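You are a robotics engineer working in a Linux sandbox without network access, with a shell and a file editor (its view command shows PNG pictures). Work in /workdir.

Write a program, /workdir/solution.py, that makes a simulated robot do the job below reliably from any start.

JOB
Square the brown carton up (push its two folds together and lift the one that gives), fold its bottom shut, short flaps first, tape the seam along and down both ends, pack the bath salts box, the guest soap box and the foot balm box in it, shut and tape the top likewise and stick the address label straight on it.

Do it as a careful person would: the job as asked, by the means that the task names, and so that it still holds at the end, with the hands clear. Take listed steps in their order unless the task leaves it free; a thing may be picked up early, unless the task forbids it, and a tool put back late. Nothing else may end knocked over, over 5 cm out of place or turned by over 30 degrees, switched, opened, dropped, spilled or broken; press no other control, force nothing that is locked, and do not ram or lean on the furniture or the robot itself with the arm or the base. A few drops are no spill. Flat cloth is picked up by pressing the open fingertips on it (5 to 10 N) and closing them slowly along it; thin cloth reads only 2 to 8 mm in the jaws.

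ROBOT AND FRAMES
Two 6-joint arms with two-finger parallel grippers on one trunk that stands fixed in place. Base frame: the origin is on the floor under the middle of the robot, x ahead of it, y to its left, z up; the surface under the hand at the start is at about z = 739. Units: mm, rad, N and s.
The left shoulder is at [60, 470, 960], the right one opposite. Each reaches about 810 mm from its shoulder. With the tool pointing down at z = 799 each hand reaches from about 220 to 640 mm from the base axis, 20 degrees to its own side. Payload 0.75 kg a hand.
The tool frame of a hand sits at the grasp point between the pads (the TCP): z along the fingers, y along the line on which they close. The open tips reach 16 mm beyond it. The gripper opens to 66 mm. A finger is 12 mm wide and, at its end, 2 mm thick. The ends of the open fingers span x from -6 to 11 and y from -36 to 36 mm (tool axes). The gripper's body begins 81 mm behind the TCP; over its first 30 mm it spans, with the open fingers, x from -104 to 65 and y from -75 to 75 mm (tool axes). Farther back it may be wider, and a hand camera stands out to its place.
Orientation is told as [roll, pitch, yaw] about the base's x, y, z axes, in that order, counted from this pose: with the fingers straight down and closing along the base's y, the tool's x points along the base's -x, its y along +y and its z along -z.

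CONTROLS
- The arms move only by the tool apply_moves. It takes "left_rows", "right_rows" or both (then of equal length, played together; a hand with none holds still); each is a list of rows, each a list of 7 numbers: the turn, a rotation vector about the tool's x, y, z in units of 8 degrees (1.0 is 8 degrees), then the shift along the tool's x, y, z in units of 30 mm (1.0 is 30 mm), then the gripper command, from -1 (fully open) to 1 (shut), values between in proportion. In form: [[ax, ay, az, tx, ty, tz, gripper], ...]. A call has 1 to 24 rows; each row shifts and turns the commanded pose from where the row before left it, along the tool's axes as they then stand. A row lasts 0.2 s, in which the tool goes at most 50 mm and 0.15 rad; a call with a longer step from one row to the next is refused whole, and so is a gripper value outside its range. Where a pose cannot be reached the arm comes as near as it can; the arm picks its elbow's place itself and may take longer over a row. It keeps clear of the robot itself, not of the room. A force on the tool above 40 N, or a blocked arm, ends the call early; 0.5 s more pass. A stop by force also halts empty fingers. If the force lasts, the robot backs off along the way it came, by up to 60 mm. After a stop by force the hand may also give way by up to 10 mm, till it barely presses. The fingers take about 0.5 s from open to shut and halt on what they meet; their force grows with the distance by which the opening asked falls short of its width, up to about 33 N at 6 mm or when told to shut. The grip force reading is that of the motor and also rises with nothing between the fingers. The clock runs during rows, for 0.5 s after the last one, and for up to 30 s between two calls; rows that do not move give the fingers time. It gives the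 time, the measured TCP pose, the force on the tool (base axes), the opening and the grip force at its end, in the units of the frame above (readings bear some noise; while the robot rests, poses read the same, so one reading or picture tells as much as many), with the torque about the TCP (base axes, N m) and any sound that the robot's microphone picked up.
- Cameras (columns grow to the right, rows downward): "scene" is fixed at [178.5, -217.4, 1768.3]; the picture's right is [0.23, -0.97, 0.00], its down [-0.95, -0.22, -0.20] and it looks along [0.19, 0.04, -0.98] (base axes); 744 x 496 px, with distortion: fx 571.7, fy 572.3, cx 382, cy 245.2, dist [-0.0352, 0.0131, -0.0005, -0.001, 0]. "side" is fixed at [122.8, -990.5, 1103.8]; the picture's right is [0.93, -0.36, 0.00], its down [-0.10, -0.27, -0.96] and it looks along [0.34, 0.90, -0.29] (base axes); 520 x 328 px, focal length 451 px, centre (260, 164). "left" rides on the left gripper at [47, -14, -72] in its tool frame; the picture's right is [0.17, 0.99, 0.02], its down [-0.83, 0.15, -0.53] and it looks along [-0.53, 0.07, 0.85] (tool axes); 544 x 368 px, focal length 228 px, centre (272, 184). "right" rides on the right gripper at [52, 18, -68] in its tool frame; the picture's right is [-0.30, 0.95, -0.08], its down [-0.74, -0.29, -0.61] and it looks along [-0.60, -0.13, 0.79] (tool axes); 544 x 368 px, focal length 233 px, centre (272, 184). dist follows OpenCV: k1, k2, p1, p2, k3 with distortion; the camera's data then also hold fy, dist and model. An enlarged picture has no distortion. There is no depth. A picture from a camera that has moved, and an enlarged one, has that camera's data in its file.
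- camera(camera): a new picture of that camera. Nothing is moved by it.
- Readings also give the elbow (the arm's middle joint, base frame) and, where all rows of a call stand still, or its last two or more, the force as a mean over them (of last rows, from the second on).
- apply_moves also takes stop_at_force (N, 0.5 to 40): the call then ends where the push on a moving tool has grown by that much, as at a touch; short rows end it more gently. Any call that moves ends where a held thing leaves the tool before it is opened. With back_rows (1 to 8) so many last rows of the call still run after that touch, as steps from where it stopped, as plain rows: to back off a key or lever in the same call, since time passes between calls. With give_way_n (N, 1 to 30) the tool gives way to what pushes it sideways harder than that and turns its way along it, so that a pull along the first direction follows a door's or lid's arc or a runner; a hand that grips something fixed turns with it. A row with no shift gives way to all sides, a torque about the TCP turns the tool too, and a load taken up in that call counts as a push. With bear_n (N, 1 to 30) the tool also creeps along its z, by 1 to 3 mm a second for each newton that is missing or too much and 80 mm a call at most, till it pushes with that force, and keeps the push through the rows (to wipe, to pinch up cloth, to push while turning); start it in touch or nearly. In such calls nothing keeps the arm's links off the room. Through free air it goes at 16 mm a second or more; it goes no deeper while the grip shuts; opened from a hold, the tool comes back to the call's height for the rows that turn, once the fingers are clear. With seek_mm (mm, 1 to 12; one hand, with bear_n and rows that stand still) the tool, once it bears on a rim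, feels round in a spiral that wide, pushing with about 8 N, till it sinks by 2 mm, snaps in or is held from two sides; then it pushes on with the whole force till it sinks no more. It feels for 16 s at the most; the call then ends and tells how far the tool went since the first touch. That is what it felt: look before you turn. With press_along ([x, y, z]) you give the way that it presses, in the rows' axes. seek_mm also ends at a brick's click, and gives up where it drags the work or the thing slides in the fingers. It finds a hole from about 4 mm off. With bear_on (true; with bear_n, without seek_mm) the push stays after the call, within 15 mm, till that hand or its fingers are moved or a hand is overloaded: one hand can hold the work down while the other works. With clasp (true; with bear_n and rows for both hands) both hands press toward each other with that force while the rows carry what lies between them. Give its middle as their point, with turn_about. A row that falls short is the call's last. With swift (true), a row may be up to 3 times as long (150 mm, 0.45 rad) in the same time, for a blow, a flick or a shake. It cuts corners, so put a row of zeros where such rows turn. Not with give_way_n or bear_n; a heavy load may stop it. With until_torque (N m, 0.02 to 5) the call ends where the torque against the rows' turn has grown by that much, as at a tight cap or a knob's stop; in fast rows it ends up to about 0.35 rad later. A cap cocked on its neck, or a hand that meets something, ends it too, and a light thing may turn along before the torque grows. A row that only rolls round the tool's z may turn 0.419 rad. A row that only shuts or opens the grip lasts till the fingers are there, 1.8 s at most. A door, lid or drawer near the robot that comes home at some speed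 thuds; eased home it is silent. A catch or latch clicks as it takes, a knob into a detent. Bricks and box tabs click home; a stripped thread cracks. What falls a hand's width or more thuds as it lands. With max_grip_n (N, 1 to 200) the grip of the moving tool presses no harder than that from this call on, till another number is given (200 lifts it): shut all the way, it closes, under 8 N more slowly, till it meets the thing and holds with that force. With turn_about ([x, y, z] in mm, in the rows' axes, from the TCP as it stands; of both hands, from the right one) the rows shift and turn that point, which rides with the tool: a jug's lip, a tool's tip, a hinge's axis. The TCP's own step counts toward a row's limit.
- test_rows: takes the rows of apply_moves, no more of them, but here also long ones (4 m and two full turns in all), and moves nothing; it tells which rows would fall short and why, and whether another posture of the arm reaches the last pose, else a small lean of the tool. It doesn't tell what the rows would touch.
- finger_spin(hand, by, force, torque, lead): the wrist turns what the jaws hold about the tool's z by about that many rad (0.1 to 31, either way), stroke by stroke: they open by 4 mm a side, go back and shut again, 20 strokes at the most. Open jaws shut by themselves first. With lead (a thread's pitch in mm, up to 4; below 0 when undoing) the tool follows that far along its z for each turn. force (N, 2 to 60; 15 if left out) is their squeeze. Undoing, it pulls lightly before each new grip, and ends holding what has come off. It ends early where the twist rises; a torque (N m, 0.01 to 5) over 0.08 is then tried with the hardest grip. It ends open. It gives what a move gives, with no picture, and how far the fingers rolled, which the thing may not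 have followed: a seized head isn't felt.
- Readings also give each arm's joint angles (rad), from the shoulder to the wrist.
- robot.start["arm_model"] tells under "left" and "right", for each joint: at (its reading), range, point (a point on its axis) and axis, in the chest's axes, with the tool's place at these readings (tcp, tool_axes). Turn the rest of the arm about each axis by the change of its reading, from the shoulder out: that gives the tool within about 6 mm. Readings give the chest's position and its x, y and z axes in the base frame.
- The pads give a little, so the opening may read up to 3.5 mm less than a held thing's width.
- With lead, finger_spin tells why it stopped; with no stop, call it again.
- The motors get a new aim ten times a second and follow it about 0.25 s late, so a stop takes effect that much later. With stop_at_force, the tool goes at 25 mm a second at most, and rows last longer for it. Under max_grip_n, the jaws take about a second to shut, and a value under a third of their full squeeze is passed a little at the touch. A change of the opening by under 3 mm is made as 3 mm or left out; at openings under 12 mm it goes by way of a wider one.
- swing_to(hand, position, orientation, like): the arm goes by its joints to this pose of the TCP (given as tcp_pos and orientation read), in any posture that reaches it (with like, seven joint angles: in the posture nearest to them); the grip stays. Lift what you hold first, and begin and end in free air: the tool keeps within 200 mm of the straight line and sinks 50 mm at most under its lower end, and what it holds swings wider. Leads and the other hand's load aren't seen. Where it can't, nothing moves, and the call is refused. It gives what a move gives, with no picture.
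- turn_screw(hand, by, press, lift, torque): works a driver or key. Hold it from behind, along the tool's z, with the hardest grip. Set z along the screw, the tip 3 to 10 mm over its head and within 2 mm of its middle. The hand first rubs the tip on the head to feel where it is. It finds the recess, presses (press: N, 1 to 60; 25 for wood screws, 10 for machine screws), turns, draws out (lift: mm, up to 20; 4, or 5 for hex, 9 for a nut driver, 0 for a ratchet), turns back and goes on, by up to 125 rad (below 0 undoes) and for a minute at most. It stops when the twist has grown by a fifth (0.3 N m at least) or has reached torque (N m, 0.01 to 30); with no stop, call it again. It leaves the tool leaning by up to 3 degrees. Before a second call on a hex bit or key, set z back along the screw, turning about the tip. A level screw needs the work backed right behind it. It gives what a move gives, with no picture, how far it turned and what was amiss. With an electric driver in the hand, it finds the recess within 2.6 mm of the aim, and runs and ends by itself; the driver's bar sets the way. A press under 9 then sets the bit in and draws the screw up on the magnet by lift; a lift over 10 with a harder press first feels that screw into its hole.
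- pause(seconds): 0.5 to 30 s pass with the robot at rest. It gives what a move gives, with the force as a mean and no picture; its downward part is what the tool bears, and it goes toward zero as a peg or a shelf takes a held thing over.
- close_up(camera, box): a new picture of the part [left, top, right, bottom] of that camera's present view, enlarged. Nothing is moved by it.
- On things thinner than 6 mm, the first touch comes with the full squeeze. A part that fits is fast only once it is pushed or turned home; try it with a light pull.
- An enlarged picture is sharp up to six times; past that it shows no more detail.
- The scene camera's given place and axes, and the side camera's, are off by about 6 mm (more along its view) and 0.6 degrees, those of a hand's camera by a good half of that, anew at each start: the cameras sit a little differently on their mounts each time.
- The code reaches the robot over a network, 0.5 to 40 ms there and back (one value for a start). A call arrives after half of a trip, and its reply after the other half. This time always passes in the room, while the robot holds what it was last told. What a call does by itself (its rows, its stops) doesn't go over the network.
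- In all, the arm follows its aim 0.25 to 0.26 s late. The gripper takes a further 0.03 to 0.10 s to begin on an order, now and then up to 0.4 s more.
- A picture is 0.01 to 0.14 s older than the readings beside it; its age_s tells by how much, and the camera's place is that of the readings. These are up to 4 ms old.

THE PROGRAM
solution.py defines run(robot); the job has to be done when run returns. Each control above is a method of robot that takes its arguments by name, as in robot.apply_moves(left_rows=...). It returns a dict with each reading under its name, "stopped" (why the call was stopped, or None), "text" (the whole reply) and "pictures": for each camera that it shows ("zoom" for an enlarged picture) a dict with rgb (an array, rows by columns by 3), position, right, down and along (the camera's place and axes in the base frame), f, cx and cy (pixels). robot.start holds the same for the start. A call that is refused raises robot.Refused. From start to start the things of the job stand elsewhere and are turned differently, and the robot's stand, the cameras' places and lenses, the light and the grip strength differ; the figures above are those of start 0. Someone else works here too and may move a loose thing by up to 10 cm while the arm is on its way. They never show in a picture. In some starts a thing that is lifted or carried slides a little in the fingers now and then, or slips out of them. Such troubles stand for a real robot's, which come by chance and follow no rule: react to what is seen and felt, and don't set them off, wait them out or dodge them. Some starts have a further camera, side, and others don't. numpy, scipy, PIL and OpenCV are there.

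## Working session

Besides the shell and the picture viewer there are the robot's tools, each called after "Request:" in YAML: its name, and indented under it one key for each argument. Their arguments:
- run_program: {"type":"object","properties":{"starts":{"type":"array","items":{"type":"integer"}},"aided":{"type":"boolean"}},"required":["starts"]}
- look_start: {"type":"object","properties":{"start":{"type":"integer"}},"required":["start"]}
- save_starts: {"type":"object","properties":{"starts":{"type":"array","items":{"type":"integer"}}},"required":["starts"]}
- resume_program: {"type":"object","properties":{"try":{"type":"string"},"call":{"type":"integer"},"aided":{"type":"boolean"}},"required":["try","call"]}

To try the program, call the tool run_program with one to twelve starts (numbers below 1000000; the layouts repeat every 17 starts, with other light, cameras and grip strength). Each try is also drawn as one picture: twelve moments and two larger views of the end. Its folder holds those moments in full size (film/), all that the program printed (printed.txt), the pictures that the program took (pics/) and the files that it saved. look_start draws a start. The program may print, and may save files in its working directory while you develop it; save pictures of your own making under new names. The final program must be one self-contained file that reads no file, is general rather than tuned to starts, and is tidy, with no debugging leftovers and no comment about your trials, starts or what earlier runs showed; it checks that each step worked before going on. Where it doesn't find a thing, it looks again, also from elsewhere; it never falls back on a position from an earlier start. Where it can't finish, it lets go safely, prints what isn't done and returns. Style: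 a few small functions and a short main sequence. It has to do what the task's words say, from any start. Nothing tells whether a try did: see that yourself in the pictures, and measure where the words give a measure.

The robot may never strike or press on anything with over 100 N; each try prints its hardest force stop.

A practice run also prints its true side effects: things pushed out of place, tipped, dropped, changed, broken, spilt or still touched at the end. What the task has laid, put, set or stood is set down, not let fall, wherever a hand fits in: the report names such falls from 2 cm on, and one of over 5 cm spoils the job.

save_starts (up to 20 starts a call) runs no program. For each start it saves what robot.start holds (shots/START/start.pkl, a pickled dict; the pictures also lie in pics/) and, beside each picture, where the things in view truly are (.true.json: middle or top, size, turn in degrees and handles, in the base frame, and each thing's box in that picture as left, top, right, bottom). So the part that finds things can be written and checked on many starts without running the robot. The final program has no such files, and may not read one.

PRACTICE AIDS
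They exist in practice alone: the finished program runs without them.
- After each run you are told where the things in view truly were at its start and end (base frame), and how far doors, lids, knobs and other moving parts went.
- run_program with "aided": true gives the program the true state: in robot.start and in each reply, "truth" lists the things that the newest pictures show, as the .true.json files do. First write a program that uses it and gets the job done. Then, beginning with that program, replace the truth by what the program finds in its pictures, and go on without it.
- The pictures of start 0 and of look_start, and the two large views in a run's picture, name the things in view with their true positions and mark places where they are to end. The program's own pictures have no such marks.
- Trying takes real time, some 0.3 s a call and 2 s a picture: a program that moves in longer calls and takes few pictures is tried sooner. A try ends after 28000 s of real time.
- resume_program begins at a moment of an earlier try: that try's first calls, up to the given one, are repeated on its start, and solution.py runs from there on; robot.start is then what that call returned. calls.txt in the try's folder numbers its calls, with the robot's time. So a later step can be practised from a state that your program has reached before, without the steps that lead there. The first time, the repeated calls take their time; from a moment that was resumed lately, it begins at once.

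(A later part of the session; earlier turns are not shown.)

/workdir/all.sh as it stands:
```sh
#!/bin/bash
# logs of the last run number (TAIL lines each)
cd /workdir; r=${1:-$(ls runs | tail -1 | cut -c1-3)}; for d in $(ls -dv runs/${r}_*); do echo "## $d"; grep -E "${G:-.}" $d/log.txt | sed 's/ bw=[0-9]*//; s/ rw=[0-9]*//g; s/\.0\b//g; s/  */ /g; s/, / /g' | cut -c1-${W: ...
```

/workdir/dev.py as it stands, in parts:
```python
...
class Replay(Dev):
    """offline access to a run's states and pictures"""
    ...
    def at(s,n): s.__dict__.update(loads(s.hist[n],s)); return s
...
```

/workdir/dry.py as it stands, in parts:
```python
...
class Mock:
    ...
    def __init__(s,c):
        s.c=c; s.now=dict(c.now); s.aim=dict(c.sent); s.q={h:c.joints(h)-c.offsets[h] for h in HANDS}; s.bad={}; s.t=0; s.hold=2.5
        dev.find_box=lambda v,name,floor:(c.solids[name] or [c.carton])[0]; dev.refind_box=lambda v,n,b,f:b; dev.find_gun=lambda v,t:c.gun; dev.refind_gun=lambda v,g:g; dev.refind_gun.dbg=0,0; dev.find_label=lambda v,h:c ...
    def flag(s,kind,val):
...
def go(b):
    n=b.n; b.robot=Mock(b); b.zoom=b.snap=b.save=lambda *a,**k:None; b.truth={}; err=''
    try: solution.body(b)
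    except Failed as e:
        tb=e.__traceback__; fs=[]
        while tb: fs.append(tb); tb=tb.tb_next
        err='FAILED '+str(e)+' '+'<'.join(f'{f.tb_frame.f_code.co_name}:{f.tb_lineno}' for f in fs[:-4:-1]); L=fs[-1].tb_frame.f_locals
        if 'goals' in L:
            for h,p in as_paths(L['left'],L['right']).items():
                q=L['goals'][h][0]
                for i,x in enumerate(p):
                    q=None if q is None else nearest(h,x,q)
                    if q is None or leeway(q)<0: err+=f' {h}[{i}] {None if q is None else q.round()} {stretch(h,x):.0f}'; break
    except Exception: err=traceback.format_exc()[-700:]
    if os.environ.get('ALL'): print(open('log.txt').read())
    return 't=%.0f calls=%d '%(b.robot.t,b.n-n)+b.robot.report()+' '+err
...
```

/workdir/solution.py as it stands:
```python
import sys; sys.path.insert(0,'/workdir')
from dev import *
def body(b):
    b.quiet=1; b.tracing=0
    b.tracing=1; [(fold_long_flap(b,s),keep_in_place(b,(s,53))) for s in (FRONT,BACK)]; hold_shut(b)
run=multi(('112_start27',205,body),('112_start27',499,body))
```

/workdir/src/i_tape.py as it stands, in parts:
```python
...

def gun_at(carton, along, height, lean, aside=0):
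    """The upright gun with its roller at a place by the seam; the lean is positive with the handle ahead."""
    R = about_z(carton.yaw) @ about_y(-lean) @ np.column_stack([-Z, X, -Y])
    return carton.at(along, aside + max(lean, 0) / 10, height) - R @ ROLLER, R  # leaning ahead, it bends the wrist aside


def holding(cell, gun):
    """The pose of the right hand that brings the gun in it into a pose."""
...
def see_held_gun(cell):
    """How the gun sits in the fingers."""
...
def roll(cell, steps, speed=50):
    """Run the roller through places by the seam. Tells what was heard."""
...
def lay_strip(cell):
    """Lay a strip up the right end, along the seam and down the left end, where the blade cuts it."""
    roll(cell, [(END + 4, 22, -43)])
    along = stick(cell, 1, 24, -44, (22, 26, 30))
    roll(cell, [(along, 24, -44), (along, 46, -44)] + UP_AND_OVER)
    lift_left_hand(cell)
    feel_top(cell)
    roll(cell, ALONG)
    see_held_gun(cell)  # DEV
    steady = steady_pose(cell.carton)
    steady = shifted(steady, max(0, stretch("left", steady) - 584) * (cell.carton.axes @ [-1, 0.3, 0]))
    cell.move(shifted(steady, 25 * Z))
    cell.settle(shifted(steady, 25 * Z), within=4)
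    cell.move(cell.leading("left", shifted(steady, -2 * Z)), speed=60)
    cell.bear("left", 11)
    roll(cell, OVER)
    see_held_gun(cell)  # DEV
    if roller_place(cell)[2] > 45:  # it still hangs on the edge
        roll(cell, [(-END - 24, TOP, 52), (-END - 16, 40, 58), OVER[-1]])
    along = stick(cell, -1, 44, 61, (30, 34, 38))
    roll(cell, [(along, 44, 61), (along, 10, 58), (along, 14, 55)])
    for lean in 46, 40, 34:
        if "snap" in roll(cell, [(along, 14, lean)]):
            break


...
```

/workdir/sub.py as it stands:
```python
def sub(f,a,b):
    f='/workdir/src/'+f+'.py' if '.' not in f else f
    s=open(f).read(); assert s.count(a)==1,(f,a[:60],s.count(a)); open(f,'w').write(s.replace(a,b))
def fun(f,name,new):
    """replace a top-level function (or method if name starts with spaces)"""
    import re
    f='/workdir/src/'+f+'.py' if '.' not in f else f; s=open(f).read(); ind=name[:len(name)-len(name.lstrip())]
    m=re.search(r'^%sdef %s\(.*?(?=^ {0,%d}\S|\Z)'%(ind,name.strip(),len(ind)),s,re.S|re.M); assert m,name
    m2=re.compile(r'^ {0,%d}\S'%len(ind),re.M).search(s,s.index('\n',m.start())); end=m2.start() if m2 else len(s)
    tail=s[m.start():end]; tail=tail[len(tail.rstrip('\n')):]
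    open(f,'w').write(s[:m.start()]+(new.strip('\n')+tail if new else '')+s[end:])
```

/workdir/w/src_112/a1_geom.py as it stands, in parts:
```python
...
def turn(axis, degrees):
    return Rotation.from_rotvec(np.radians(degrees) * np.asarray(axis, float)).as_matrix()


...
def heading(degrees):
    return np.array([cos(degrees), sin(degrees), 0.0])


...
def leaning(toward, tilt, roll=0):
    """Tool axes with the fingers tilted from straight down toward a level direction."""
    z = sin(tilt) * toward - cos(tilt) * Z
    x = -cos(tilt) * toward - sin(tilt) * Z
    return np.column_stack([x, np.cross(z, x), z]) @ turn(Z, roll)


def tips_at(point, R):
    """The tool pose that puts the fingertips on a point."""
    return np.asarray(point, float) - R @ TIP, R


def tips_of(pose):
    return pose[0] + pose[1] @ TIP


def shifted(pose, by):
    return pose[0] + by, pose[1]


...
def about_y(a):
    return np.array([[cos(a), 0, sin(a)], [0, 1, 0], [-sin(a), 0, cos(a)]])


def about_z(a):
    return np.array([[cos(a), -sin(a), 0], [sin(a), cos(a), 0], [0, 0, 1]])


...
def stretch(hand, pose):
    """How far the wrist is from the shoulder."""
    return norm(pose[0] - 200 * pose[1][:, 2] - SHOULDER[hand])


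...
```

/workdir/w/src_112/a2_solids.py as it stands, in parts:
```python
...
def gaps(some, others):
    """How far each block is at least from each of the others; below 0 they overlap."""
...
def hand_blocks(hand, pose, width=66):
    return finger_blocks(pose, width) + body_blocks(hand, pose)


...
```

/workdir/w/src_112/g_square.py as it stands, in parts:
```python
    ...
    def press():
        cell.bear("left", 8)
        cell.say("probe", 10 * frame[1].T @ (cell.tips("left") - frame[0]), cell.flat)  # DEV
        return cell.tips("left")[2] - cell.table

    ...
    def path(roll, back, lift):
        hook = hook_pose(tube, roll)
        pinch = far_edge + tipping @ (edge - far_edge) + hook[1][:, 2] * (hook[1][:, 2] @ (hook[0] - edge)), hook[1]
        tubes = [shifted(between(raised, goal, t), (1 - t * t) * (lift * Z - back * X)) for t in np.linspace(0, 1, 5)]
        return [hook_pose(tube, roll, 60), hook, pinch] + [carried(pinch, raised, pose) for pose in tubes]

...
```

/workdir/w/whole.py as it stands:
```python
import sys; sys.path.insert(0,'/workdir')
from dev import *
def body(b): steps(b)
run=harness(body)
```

```bash
cd /workdir; export OMP_NUM_THREADS=1
python3 - <<'E'
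from sub import *
fun('i_tape','gun_at','''
def gun_at(carton, along, height, lean, aside=0):
    """The upright gun with its roller at a place by the seam; the lean is positive with the handle ahead."""
    bend = max(lean, 0) / 14  # leaning ahead, it bends the wrist aside
    R = about_z(carton.yaw) @ about_y(-lean) @ turn(X, bend) @ np.column_stack([-Z, X, -Y])
    return carton.at(along, aside + 2 * bend, height) - R @ ROLLER, R
''')
sub('i_tape','''    roll(cell, ALONG)
    see_held_gun(cell)  # DEV
''','''    roll(cell, ALONG)
''')
sub('i_tape','''    roll(cell, OVER)
    see_held_gun(cell)  # DEV
''','''    roll(cell, OVER)
''')
sub('i_tape','(30, 34, 38)','(22, 26, 30, 34, 38)')
E
G='done 4' TAIL=1 ./all.sh 112 | paste -s | sed 's/## //g'; cp w/whole.py solution.py; python3 dry.py
```

```text
runs/112_start17	[484] == done 4 pack 	runs/112_start18	runs/112_start19	[472] == done 4 pack 	runs/112_start20	runs/112_start21	[504] == done 4 pack 	runs/112_start22	[518] == done 4 pack 	runs/112_start23	runs/112_start24	runs/112_start25	[460] == done 4 pack 	runs/112_start27	[440] == done 4 pack 	runs/112_start28	[533] == done 4 pack 	runs/112_start32	[485] == done 4 pack 
0: t=915 calls=587 left trunk 13 pick_box:40<move_box:79; left feeder -1 lay_strip:202<tape_seam:220; left feeder 1 lay_strip:203<tape_seam:220; left feeder -1 lift_left_hand:184<tape_seam:223 ~~~~~^^^
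  File "/workdir/solution.py", line 3, in body
    def body(b): steps(b)
                 ~~~~~^^^
  File "/workdir/dev.py", line 85, in steps
    for i in range(max(first,b.n>0),last): STEPS[i](b); b.park(); b.say('== done',i,STEPS[i].__name__,np.r_[b.workplace.middle[:2],b.workplace.yaw] if i in(1,3) else '')
                                           ~~~~~~~~^^^
  File "/workdir/src/l_label.py", line 83, in stick_label
    lay = take_label(cell)
  File "/workdir/src/l_label.py", line 74, in take_label
    seen = find_label(cell.eyes.around(middle, 110), middle[2], shortest=84)  # it droops
TypeError: Mock.__init__.<locals>.<lambda>() got an unexpected keyword argument 'shortest'

1: t=838 calls=526  ~~~~~^^^
  File "/workdir/solution.py", line 3, in body
    def body(b): steps(b)
                 ~~~~~^^^
  File "/workdir/dev.py", line 85, in steps
    for i in range(max(first,b.n>0),last): STEPS[i](b); b.park(); b.say('== done',i,STEPS[i].__name__,np.r_[b.workplace.middle[:2],b.workplace.yaw] if i in(1,3) else '')
                                           ~~~~~~~~^^^
  File "/workdir/src/l_label.py", line 83, in stick_label
    lay = take_label(cell)
  File "/workdir/src/l_label.py", line 74, in take_label
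    seen = find_label(cell.eyes.around(middle, 110), middle[2], shortest=84)  # it droops
TypeError: Mock.__init__.<locals>.<lambda>() got an unexpected keyword argument 'shortest'

2: t=864 calls=559  ~~~~~^^^
  File "/workdir/solution.py", line 3, in body
    def body(b): steps(b)
                 ~~~~~^^^
  File "/workdir/dev.py", line 85, in steps
    for i in range(max(first,b.n>0),last): STEPS[i](b); b.park(); b.say('== done',i,STEPS[i].__name__,np.r_[b.workplace.middle[:2],b.workplace.yaw] if i in(1,3) else '')
                                           ~~~~~~~~^^^
  File "/workdir/src/l_label.py", line 83, in stick_label
    lay = take_label(cell)
  File "/workdir/src/l_label.py", line 74, in take_label
    seen = find_label(cell.eyes.around(middle, 110), middle[2], shortest=84)  # it droops
TypeError: Mock.__init__.<locals>.<lambda>() got an unexpected keyword argument 'shortest'

3: t=791 calls=504 left trunk 14 pick_box:37<move_box:79; left trunk 14 pick_box:38<move_box:79; left trunk 13 pick_box:40<move_box:79 ~~~~~^^^
  File "/workdir/solution.py", line 3, in body
    def body(b): steps(b)
                 ~~~~~^^^
  File "/workdir/dev.py", line 85, in steps
    for i in range(max(first,b.n>0),last): STEPS[i](b); b.park(); b.say('== done',i,STEPS[i].__name__,np.r_[b.workplace.middle[:2],b.workplace.yaw] if i in(1,3) else '')
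                                           ~~~~~~~~^^^
  File "/workdir/src/l_label.py", line 83, in stick_label
    lay = take_label(cell)
  File "/workdir/src/l_label.py", line 74, in take_label
    seen = find_label(cell.eyes.around(middle, 110), middle[2], shortest=84)  # it droops
TypeError: Mock.__init__.<locals>.<lambda>() got an unexpected keyword argument 'shortest'

4: t=831 calls=528  ~~~~~^^^
  File "/workdir/solution.py", line 3, in body
    def body(b): steps(b)
                 ~~~~~^^^
  File "/workdir/dev.py", line 85, in steps
    for i in range(max(first,b.n>0),last): STEPS[i](b); b.park(); b.say('== done',i,STEPS[i].__name__,np.r_[b.workplace.middle[:2],b.workplace.yaw] if i in(1,3) else '')
                                           ~~~~~~~~^^^
  File "/workdir/src/l_label.py", line 83, in stick_label
    lay = take_label(cell)
  File "/workdir/src/l_label.py", line 74, in take_label
    seen = find_label(cell.eyes.around(middle, 110), middle[2], shortest=84)  # it droops
TypeError: Mock.__init__.<locals>.<lambda>() got an unexpected keyword argument 'shortest'

5: t=800 calls=525  ~~~~~^^^
  File "/workdir/solution.py", line 3, in body
    def body(b): steps(b)
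                 ~~~~~^^^
  File "/workdir/dev.py", line 85, in steps
    for i in range(max(first,b.n>0),last): STEPS[i](b); b.park(); b.say('== done',i,STEPS[i].__name__,np.r_[b.workplace.middle[:2],b.workplace.yaw] if i in(1,3) else '')
                                           ~~~~~~~~^^^
  File "/workdir/src/l_label.py", line 83, in stick_label
    lay = take_label(cell)
  File "/workdir/src/l_label.py", line 74, in take_label
    seen = find_label(cell.eyes.around(middle, 110), middle[2], shortest=84)  # it droops
TypeError: Mock.__init__.<locals>.<lambda>() got an unexpected keyword argument 'shortest'

6: t=869 calls=546  ~~~~~^^^
  File "/workdir/solution.py", line 3, in body
    def body(b): steps(b)
                 ~~~~~^^^
  File "/workdir/dev.py", line 85, in steps
    for i in range(max(first,b.n>0),last): STEPS[i](b); b.park(); b.say('== done',i,STEPS[i].__name__,np.r_[b.workplace.middle[:2],b.workplace.yaw] if i in(1,3) else '')
                                           ~~~~~~~~^^^
  File "/workdir/src/l_label.py", line 83, in stick_label
    lay = take_label(cell)
  File "/workdir/src/l_label.py", line 74, in take_label
    seen = find_label(cell.eyes.around(middle, 110), middle[2], shortest=84)  # it droops
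TypeError: Mock.__init__.<locals>.<lambda>() got an unexpected keyword argument 'shortest'

7: t=848 calls=528 left trunk 9 pick_box:37<move_box:79; left trunk 9 pick_box:38<move_box:79; left trunk 8 pick_box:40<move_box:79; left trunk 16 turn_long_flap:158<fold_long_flap:171 ~~~~~^^^
  File "/workdir/solution.py", line 3, in body
    def body(b): steps(b)
                 ~~~~~^^^
  File "/workdir/dev.py", line 85, in steps
    for i in range(max(first,b.n>0),last): STEPS[i](b); b.park(); b.say('== done',i,STEPS[i].__name__,np.r_[b.workplace.middle[:2],b.workplace.yaw] if i in(1,3) else '')
                                           ~~~~~~~~^^^
  File "/workdir/src/l_label.py", line 83, in stick_label
    lay = take_label(cell)
  File "/workdir/src/l_label.py", line 74, in take_label
    seen = find_label(cell.eyes.around(middle, 110), middle[2], shortest=84)  # it droops
TypeError: Mock.__init__.<locals>.<lambda>() got an unexpected keyword argument 'shortest'

8: t=805 calls=515  ~~~~~^^^
  File "/workdir/solution.py", line 3, in body
    def body(b): steps(b)
                 ~~~~~^^^
  File "/workdir/dev.py", line 85, in steps
    for i in range(max(first,b.n>0),last): STEPS[i](b); b.park(); b.say('== done',i,STEPS[i].__name__,np.r_[b.workplace.middle[:2],b.workplace.yaw] if i in(1,3) else '')
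                                           ~~~~~~~~^^^
  File "/workdir/src/l_label.py", line 83, in stick_label
    lay = take_label(cell)
  File "/workdir/src/l_label.py", line 74, in take_label
    seen = find_label(cell.eyes.around(middle, 110), middle[2], shortest=84)  # it droops
TypeError: Mock.__init__.<locals>.<lambda>() got an unexpected keyword argument 'shortest'

9: t=816 calls=526  ~~~~~^^^
  File "/workdir/solution.py", line 3, in body
    def body(b): steps(b)
                 ~~~~~^^^
  File "/workdir/dev.py", line 85, in steps
    for i in range(max(first,b.n>0),last): STEPS[i](b); b.park(); b.say('== done',i,STEPS[i].__name__,np.r_[b.workplace.middle[:2],b.workplace.yaw] if i in(1,3) else '')
                                           ~~~~~~~~^^^
  File "/workdir/src/l_label.py", line 83, in stick_label
    lay = take_label(cell)
  File "/workdir/src/l_label.py", line 74, in take_label
    seen = find_label(cell.eyes.around(middle, 110), middle[2], shortest=84)  # it droops
TypeError: Mock.__init__.<locals>.<lambda>() got an unexpected keyword argument 'shortest'

10: t=809 calls=522 left j2 -0 pick_box:40<move_box:79; left trunk 15 turn_long_flap:158<fold_long_flap:171 ~~~~~^^^
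  File "/workdir/solution.py", line 3, in body
    def body(b): steps(b)
                 ~~~~~^^^
  File "/workdir/dev.py", line 85, in steps
    for i in range(max(first,b.n>0),last): STEPS[i](b); b.park(); b.say('== done',i,STEPS[i].__name__,np.r_[b.workplace.middle[:2],b.workplace.yaw] if i in(1,3) else '')
                                           ~~~~~~~~^^^
  File "/workdir/src/l_label.py", line 83, in stick_label
    lay = take_label(cell)
  File "/workdir/src/l_label.py", line 74, in take_label
    seen = find_label(cell.eyes.around(middle, 110), middle[2], shortest=84)  # it droops
TypeError: Mock.__init__.<locals>.<lambda>() got an unexpected keyword argument 'shortest'

11: t=897 calls=565 left trunk 13 turn_long_flap:158<fold_long_flap:171 ~~~~~^^^
  File "/workdir/solution.py", line 3, in body
    def body(b): steps(b)
                 ~~~~~^^^
  File "/workdir/dev.py", line 85, in steps
    for i in range(max(first,b.n>0),last): STEPS[i](b); b.park(); b.say('== done',i,STEPS[i].__name__,np.r_[b.workplace.middle[:2],b.workplace.yaw] if i in(1,3) else '')
                                           ~~~~~~~~^^^
  File "/workdir/src/l_label.py", line 83, in stick_label
    lay = take_label(cell)
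  File "/workdir/src/l_label.py", line 74, in take_label
    seen = find_label(cell.eyes.around(middle, 110), middle[2], shortest=84)  # it droops
TypeError: Mock.__init__.<locals>.<lambda>() got an unexpected keyword argument 'shortest'

12: t=798 calls=514 left trunk 15 turn_long_flap:158<fold_long_flap:171 ~~~~~^^^
  File "/workdir/solution.py", line 3, in body
    def body(b): steps(b)
                 ~~~~~^^^
  File "/workdir/dev.py", line 85, in steps
    for i in range(max(first,b.n>0),last): STEPS[i](b); b.park(); b.say('== done',i,STEPS[i].__name__,np.r_[b.workplace.middle[:2],b.workplace.yaw] if i in(1,3) else '')
                                           ~~~~~~~~^^^
  File "/workdir/src/l_label.py", line 83, in stick_label
    lay = take_label(cell)
  File "/workdir/src/l_label.py", line 74, in take_label
    seen = find_label(cell.eyes.around(middle, 110), middle[2], shortest=84)  # it droops
TypeError: Mock.__init__.<locals>.<lambda>() got an unexpected keyword argument 'shortest'

13: t=806 calls=517  ~~~~~^^^
  File "/workdir/solution.py", line 3, in body
    def body(b): steps(b)
                 ~~~~~^^^
  File "/workdir/dev.py", line 85, in steps
    for i in range(max(first,b.n>0),last): STEPS[i](b); b.park(); b.say('== done',i,STEPS[i].__name__,np.r_[b.workplace.middle[:2],b.workplace.yaw] if i in(1,3) else '')
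                                           ~~~~~~~~^^^
  File "/workdir/src/l_label.py", line 83, in stick_label
    lay = take_label(cell)
  File "/workdir/src/l_label.py", line 74, in take_label
    seen = find_label(cell.eyes.around(middle, 110), middle[2], shortest=84)  # it droops
TypeError: Mock.__init__.<locals>.<lambda>() got an unexpected keyword argument 'shortest'

14: t=903 calls=573 right leaflet -3 shove:100<slide_flat:120; left trunk 16 turn_long_flap:158<fold_long_flap:171; left feeder -16 lay_strip:202<tape_seam:220; left feeder -11 lay_strip:203<tape_seam:220; left feeder -16 lift_left_hand:184<tape_seam:223 ~~~~~^^^
  File "/workdir/solution.py", line 3, in body
    def body(b): steps(b)
                 ~~~~~^^^
  File "/workdir/dev.py", line 85, in steps
    for i in range(max(first,b.n>0),last): STEPS[i](b); b.park(); b.say('== done',i,STEPS[i].__name__,np.r_[b.workplace.middle[:2],b.workplace.yaw] if i in(1,3) else '')
                                           ~~~~~~~~^^^
  File "/workdir/src/l_label.py", line 83, in stick_label
    lay = take_label(cell)
  File "/workdir/src/l_label.py", line 74, in take_label
    seen = find_label(cell.eyes.around(middle, 110), middle[2], shortest=84)  # it droops
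TypeError: Mock.__init__.<locals>.<lambda>() got an unexpected keyword argument 'shortest'

15: t=823 calls=523 left trunk 11 turn_long_flap:158<fold_long_flap:171; left j2 -1 lay_strip:203<tape_seam:220; left j2 -0 lift_left_hand:184<tape_seam:223 ~~~~~^^^
  File "/workdir/solution.py", line 3, in body
    def body(b): steps(b)
                 ~~~~~^^^
  File "/workdir/dev.py", line 85, in steps
    for i in range(max(first,b.n>0),last): STEPS[i](b); b.park(); b.say('== done',i,STEPS[i].__name__,np.r_[b.workplace.middle[:2],b.workplace.yaw] if i in(1,3) else '')
                                           ~~~~~~~~^^^
  File "/workdir/src/l_label.py", line 83, in stick_label
    lay = take_label(cell)
  File "/workdir/src/l_label.py", line 74, in take_label
    seen = find_label(cell.eyes.around(middle, 110), middle[2], shortest=84)  # it droops
TypeError: Mock.__init__.<locals>.<lambda>() got an unexpected keyword argument 'shortest'

16: t=801 calls=509  ~~~~~^^^
  File "/workdir/solution.py", line 3, in body
    def body(b): steps(b)
                 ~~~~~^^^
  File "/workdir/dev.py", line 85, in steps
    for i in range(max(first,b.n>0),last): STEPS[i](b); b.park(); b.say('== done',i,STEPS[i].__name__,np.r_[b.workplace.middle[:2],b.workplace.yaw] if i in(1,3) else '')
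                                           ~~~~~~~~^^^
  File "/workdir/src/l_label.py", line 83, in stick_label
    lay = take_label(cell)
  File "/workdir/src/l_label.py", line 74, in take_label
    seen = find_label(cell.eyes.around(middle, 110), middle[2], shortest=84)  # it droops
TypeError: Mock.__init__.<locals>.<lambda>() got an unexpected keyword argument 'shortest'
```

```bash
cd /workdir; export OMP_NUM_THREADS=1; sed -i 's/dev.find_label=lambda v,h:/dev.find_label=lambda v,h,shortest=0:/; s/err=traceback.format_exc()\[-700:\]/err=" ".join(l.strip() for l in traceback.format_exc().split("\\n")[-5:] if "^^" not in l)[-200:]/' dry.py; cat src/h_flaps.py; cat > w/t1.py <<'E'
import sys; sys.path[:0]=['/workdir']
from dev import *
for d,n in (('112_start17',303),('111_start31',None),('107_start31',None)):
    try: r=Replay(d)
    except: continue
    r.at(n or max(r.hist)); c=r.workplace; print(d,c.middle,c.yaw,r.label[0])
    for a in 42,34,26:
      for lean in 64,58:
        p=tips_at(c.at(0, 52, HALF_HEIGHT[0] + CARD), leaning(heading(c.yaw - a), lean)); p=shifted(p,(r.table+105-tips_of(p)[2])*Z)
        print(a,lean,gaps(hand_blocks('left',p,0),r.solids['feeder']).min(1)[8:].round(),round(stretch('left',p)))
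E
python3 w/t1.py
```

```text
# ---------------------------------------------------------------- folding the flaps

FRONT, RIGHT, BACK, LEFT = range(4)


def standing(cell, x, y, yaw, corner=90, flaps=(0,) * 8):
    """The carton on its open lower flaps or, once these are shut, on its bottom."""
    height = HALF_HEIGHT[0] + (CARD / 2 if flaps[4] else FLAP)
    return Carton(np.array([x, y, cell.table + height]), about_z(yaw), corner, tuple(flaps))


def hinge(carton, side):
    """The frame of an upper flap's hinge: x along it, y inward, z up."""
    middle, R, half = carton.blocks()[3 * side]
    return middle + half[2] * R[:, 2], R


def flap_angle(view, carton, side, expected):
    """The angle at which a flap's free edge shows; the expected one where it doesn't."""
    (origin, R), angles = hinge(carton, side), np.arange(-10, 101)
    edge = origin + np.arange(-60, 61, 2)[:, None] * R[:, 0] + FLAP * (sin(angles)[:, None] * R[:, 1] + cos(angles)[:, None] * Z)[:, None]
    before, on, beyond = (sample(view.rgb, view.pixels(edge + inward * R[:, 1])) for inward in (-3, 0, 3))
    step, flutes = np.linalg.norm(before - beyond, axis=2)[:, 2:], np.linalg.norm(on[:, 2:] - on[:, :-2], axis=2)
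    clearness = np.percentile(step + 2 * flutes, 40, axis=1) / (1 + ((angles - expected) / 25) ** 2)
    return angles[clearness.argmax()] if clearness.max() > 0.08 else expected


def fit_standing(cell, view, place, flaps):
    """The standing carton that fits the picture best near a guess, after the share of its outline that shows."""
    mask, shut = view.mask(BROWN), flaps[FRONT] == flaps[BACK] == 90
    bent, x = [angle != 0 and not shut for angle in flaps[:4]], np.array([*place, *flaps[:4]])

    def model(x):
        return standing(cell, *x[:4], (*x[4:], *flaps[4:]))

    for reaches in (30, 12), (20, 8), (8, 4):
        x, seen = fit(lambda x: [(view, view.pose, model(x).blocks(), mask)], x,
                      [30, 30, 10, 6, *np.where(bent, 3, 0.01 if shut else 1)], reaches, inner=True)
        x[4:] = [flap_angle(view, model(x), side, flaps[side]) if bent[side] else 90 * shut for side in range(4)]
    cell.angles("seen", x, seen * 100, tcarton(cell)[0] if cell.truth else "")  # DEV
    return seen[0], model(x)


def find_standing(cell, view, expected):
    """The standing carton, about where it was or else where the picture is brown, with its flaps as expected or as before."""
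    old, rated = cell.carton, [(0.45, None)]
    places = [(*old.middle[:2], old.yaw, old.corner)]
    for middle, _, _, yaw, _ in patches(view, flat_mask(view), old.middle[2] + 20, 5)[:2]:
        places += [(*middle[:2], old.yaw + wrap(yaw - old.yaw, 180) * k, corner) for k in (0, 1) for corner in (90, 60)]
    for place in places:
        for flaps in dict.fromkeys([expected, old.flaps]):
            share, carton = fit_standing(cell, view, place, flaps)
            rated.append((share - 0.1 * (flaps != expected), carton))
        share, carton = max(rated, key=lambda rating: rating[0])
        if share > 0.55:
            break
    return carton


def see_standing(cell, *changes):
    """Find the standing carton again; some flaps may be expected at new angles, as (side, angle)."""
    expected = tuple(dict(changes).get(*flap) for flap in enumerate(cell.carton.flaps))
    cell.carton = cell.seek("carton", lambda view: find_standing(cell, view, expected), cell.carton.middle, 260)
    return cell.carton


def pinch_pose(frame, axes, angle, radius=44):
    R = turn(frame[1][:, 0], -angle)
    return eased("right", tips_at(frame[0] + radius * R @ Z, R @ axes))


def on_flap(frame, angle, off=0):
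    """The point on a flap's outer face at which a finger pushes it."""
    radius = np.interp(angle, [20, 90, 120], [58, 44, 36])
    return frame[0] + frame[1] @ turn(X, -angle) @ [0, -CARD / 2 - off, radius]


def astride(frame, axes, point, width=66):
    """The upright hand astride a hinge, with the tip of its outer finger on a point."""
    return eased("right", tips_at(point + width / 2 * frame[1][:, 1], axes))


def across(carton, side):
    """The upright right hand with its jaws across a flap."""
    return about_z(carton.yaw + carton.corner * (side % 2)) @ DOWN


def bend_flap(cell, side, angle):
    """Turn a flap in a pinch; it springs back about half way."""
    frame, axes, begin = hinge(cell.carton, side), across(cell.carton, side), cell.carton.flaps[side]
    arc = [pinch_pose(frame, axes, a) for a in np.linspace(begin, angle, 5)]
    cell.reach(right=[pinch_pose(frame, axes, begin, 100)] + arc, right_width=50, height=1020)
    cell.arrive(right=arc[0])
    cell.jaws(right=0)
    arc = [shifted(pose, -6 * Z) for pose in arc]
    cell.move(right=arc, speed=100, rest=25)
    cell.move(right=arc[3:1:-1], speed=100)
    cell.jaws(right=66)
    cell.move(right=pinch_pose(frame, axes, 0, 110))
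    keep_in_place(cell, (side, (begin + angle) / 2))


def push_short_flaps(cell):
    """Push the short flaps down in turn, while the other hand keeps the light carton from sliding."""
    near, far, axes = hinge(cell.carton, LEFT), hinge(cell.carton, RIGHT), across(cell.carton, RIGHT)
    steps = {side: [(begin, 12)] + [(a, 0) for a in (*np.linspace(begin, 96, 6), 112)]
             for side, begin in enumerate(cell.carton.flaps)}
    left = [eased("left", tips_at(on_flap(near, *step), leaning(near[1][:, 1], 40))) for step in steps[LEFT]]
    right = [astride(far, axes, on_flap(far, *step), 50) for step in steps[RIGHT]]
    cell.reach([eased("left", shifted(left[0], 45 * Z))] + left, [shifted(right[0], 45 * Z)] + right, height=1020, left_width=0, right_width=50)
    cell.move(left[:2], right[:2], speed=80)
    cell.move(right=right[2:-1], speed=60)
    cell.move(left[2:-1], speed=60)
    cell.move(shifted(left[-1], -15 * Z), right[-1], speed=60, rest=25)
    cell.angles(near[1].T @ (cell.tips("left") - near[0]), far[1].T @ (cell.tips("right") - far[0]) - 25 * Y)  # DEV
    cell.move(left[-2:2:-1] + [eased("left", shifted(left[3], 50 * Z))], right[-2:2:-1] + [shifted(right[3], 50 * Z)], speed=100)
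    keep_in_place(cell, (LEFT, 66), (RIGHT, 62))


def crease(cell, side):
    """Squeeze a short flap toward its wall, so far that it stays level afterwards."""
    frame, axes = hinge(cell.carton, side), across(cell.carton, side)

    def pose(inward, height, width=66):
        return astride(frame, axes, frame[0] + frame[1] @ [0, inward, height], width)

    cell.reach(right=pose(-16, 100), right_width=66, height=1000)
    cell.arrive(right=pose(-16, 40))
    for step in (-15, 15, 66), (-13, -8, 66), (-6, -28, 66), (-2, -28, 44), (-2, -28, 20):
        cell.grip["right"] = 1 - step[2] / 33
        cell.track(right=pose(*step))
    cell.angles(cell.width("right"), frame[1].T @ (cell.tips("right") - frame[0]))  # DEV
    cell.call("pause", seconds=6)
    cell.grip["right"] = -1
    cell.move(right=[cell.leading("right", pose(-10, h)) for h in (-20, 110)], speed=60)
    keep_in_place(cell, (side, 92))


def hold_pose(carton, along=-80):
    """The open left hand on both long flaps."""
    return eased("left", tips_at(carton.at(along, 0, HALF_HEIGHT[0] + CARD), leaning(heading(carton.yaw - 32), 48)))


def end_pinch(carton, side, angle, out=0):
    """The left hand with its jaws across the end of a long flap."""
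    R = turn(X, angle if side == BACK else -angle)
    tips = hinge(carton, side)[0] + carton.axes @ (R @ [-77, 0, 55] + [-out, 0, out / 4])
    return tips_at(tips, carton.axes @ about_y(angle / 16) @ R @ leaning(X, 76))


def turn_long_flap(cell, side, angle):
    """Turn it in a pinch, which does not push the light carton away."""
    begin = cell.carton.flaps[side]
    before, arc = end_pinch(cell.carton, side, begin, 50), [end_pinch(cell.carton, side, a) for a in np.linspace(begin, angle, 7)]
    cell.reach([before] + arc, left_width=44 - begin / 3, height=1020)
    cell.settle(before)
    cell.move(cell.leading("left", arc[0]), speed=80)
    cell.jaws(left=0)
    cell.trace = lambda i: [hinge(cell.carton, side)[1].T @ (cell.tips("left") - hinge(cell.carton, side)[0]), cell.width("left")]  # DEV
    cell.move([shifted(pose, -angle / 14 * Z) for pose in arc], speed=80)


def fold_long_flap(cell, side):
    """The left hand turns it most of the way, then the right one presses it down till it has taken the fold."""
    carton, (origin, R) = cell.carton, hinge(cell.carton, side)
    press = [tips_at(origin + 20 * carton.axes[:, 0] + R @ [0, *place], leaning(carton.axes[:, 1], 5))
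             for place in ((44, 105), (54, 50), (54, 18), (54, -3), (54, 30), (44, 55), (44, 105))]
    cell.reach(right=press, right_width=66, height=1020)
    turn_long_flap(cell, side, 66)
    cell.move(right=press[1:3], speed=80)
    cell.angles("taken")  # DEV
    cell.jaws(left=14)
    cell.move(end_pinch(carton, side, 66, 50), speed=80)
    cell.angles("out")  # DEV
    cell.move(right=press[3], speed=50, rest=30)
    cell.angles("pressed", cell.now["right_force"])  # DEV
    cell.move(right=press[4:], speed=80)


def spread_long_flaps(cell):
    """Long flaps that lean in by a few degrees bar the short ones' way."""
    for side in FRONT, BACK:
        turn_long_flap(cell, side, -14)
        cell.call("pause", seconds=5)
        cell.jaws(left=44)
        cell.move(end_pinch(cell.carton, side, 0, 50), speed=80)
        keep_in_place(cell)


def hold_shut(cell):
    """The folded long flaps spring back to form a roof; hold that down with the open left hand."""
    keep_in_place(cell, (FRONT, 53), (BACK, 53))
    path = [shifted(hold_pose(cell.carton), height * Z) for height in (90, 55, -2)]
    cell.reach(path, left_width=66, height=1020)
    cell.arrive(path[1])
    cell.move(path[2], speed=50)
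    cell.bear("left", 14)
    off = see_standing(cell, *((side, 90) for side in range(4))).axes.T @ (cell.tips("left") - tips_of(hold_pose(cell.carton)))
    cell.angles("held", off)  # DEV
    if (np.abs(off) > [20, 15, 7]).any() or not in_place(cell, 1.6):
        raise Mishap("the long flaps would not shut")


def fold_short_flaps(cell):
    for side in LEFT, RIGHT:
        if cell.carton.flaps[side] < 12:
            bend_flap(cell, side, 45)
        if cell.carton.flaps[side] < 12:
            spread_long_flaps(cell)
            raise Mishap("a short flap would not bend")
    if min(cell.carton.flaps[LEFT], cell.carton.flaps[RIGHT]) < 45:
        push_short_flaps(cell)
    for side in LEFT, RIGHT:
        if cell.carton.flaps[side] >= 45:
            crease(cell, side)
    if min(cell.carton.flaps[LEFT], cell.carton.flaps[RIGHT]) < 75:
        raise Mishap("the short flaps would not stay down")


@persistent
def fold_flaps(cell):
    """Fold the four upper flaps, the short ones first."""
    if keep_in_place(cell).flaps[FRONT] < 6:
        fold_short_flaps(cell)
    for side in FRONT, BACK:
        if cell.carton.flaps[side] < 44:
            fold_long_flap(cell, side)
            if keep_in_place(cell, (side, 53)).flaps[side] < 44:
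                raise Mishap("a long flap would not fold")
112_start17 [ 405.  -175.   868.5] -48.00000000000001 [499.   55.9 816.4]
42 64 [56. 72. 19. 62. 91.] 567
42 58 [ 66.  82.  29.  76. 112.] 575
34 64 [51. 70. 27. 62. 91.] 551
34 58 [ 61.  79.  35.  76. 111.] 560
26 64 [48. 75. 38. 62. 91.] 538
26 58 [ 56.  79.  45.  76. 111.] 548
107_start31 [ 395.  -175.   860.5] -54.0 [526.9   2.4 808.4]
42 64 [46. 67. 13. 62. 92.] 580
42 58 [ 56.  78.  21.  76. 112.] 587
34 64 [46. 67. 20. 62. 91.] 562
34 58 [ 56.  78.  27.  76. 111.] 570
26 64 [46. 69. 29. 62. 91.] 547
26 58 [ 56.  78.  36.  76. 111.] 556
```

```bash
cd /workdir; export OMP_NUM_THREADS=1; cp w/whole.py solution.py; python3 dry.py 6 1; cp -r src w/src_114
```

```text
6: t=916 calls=569  
1: t=885 calls=549  
```

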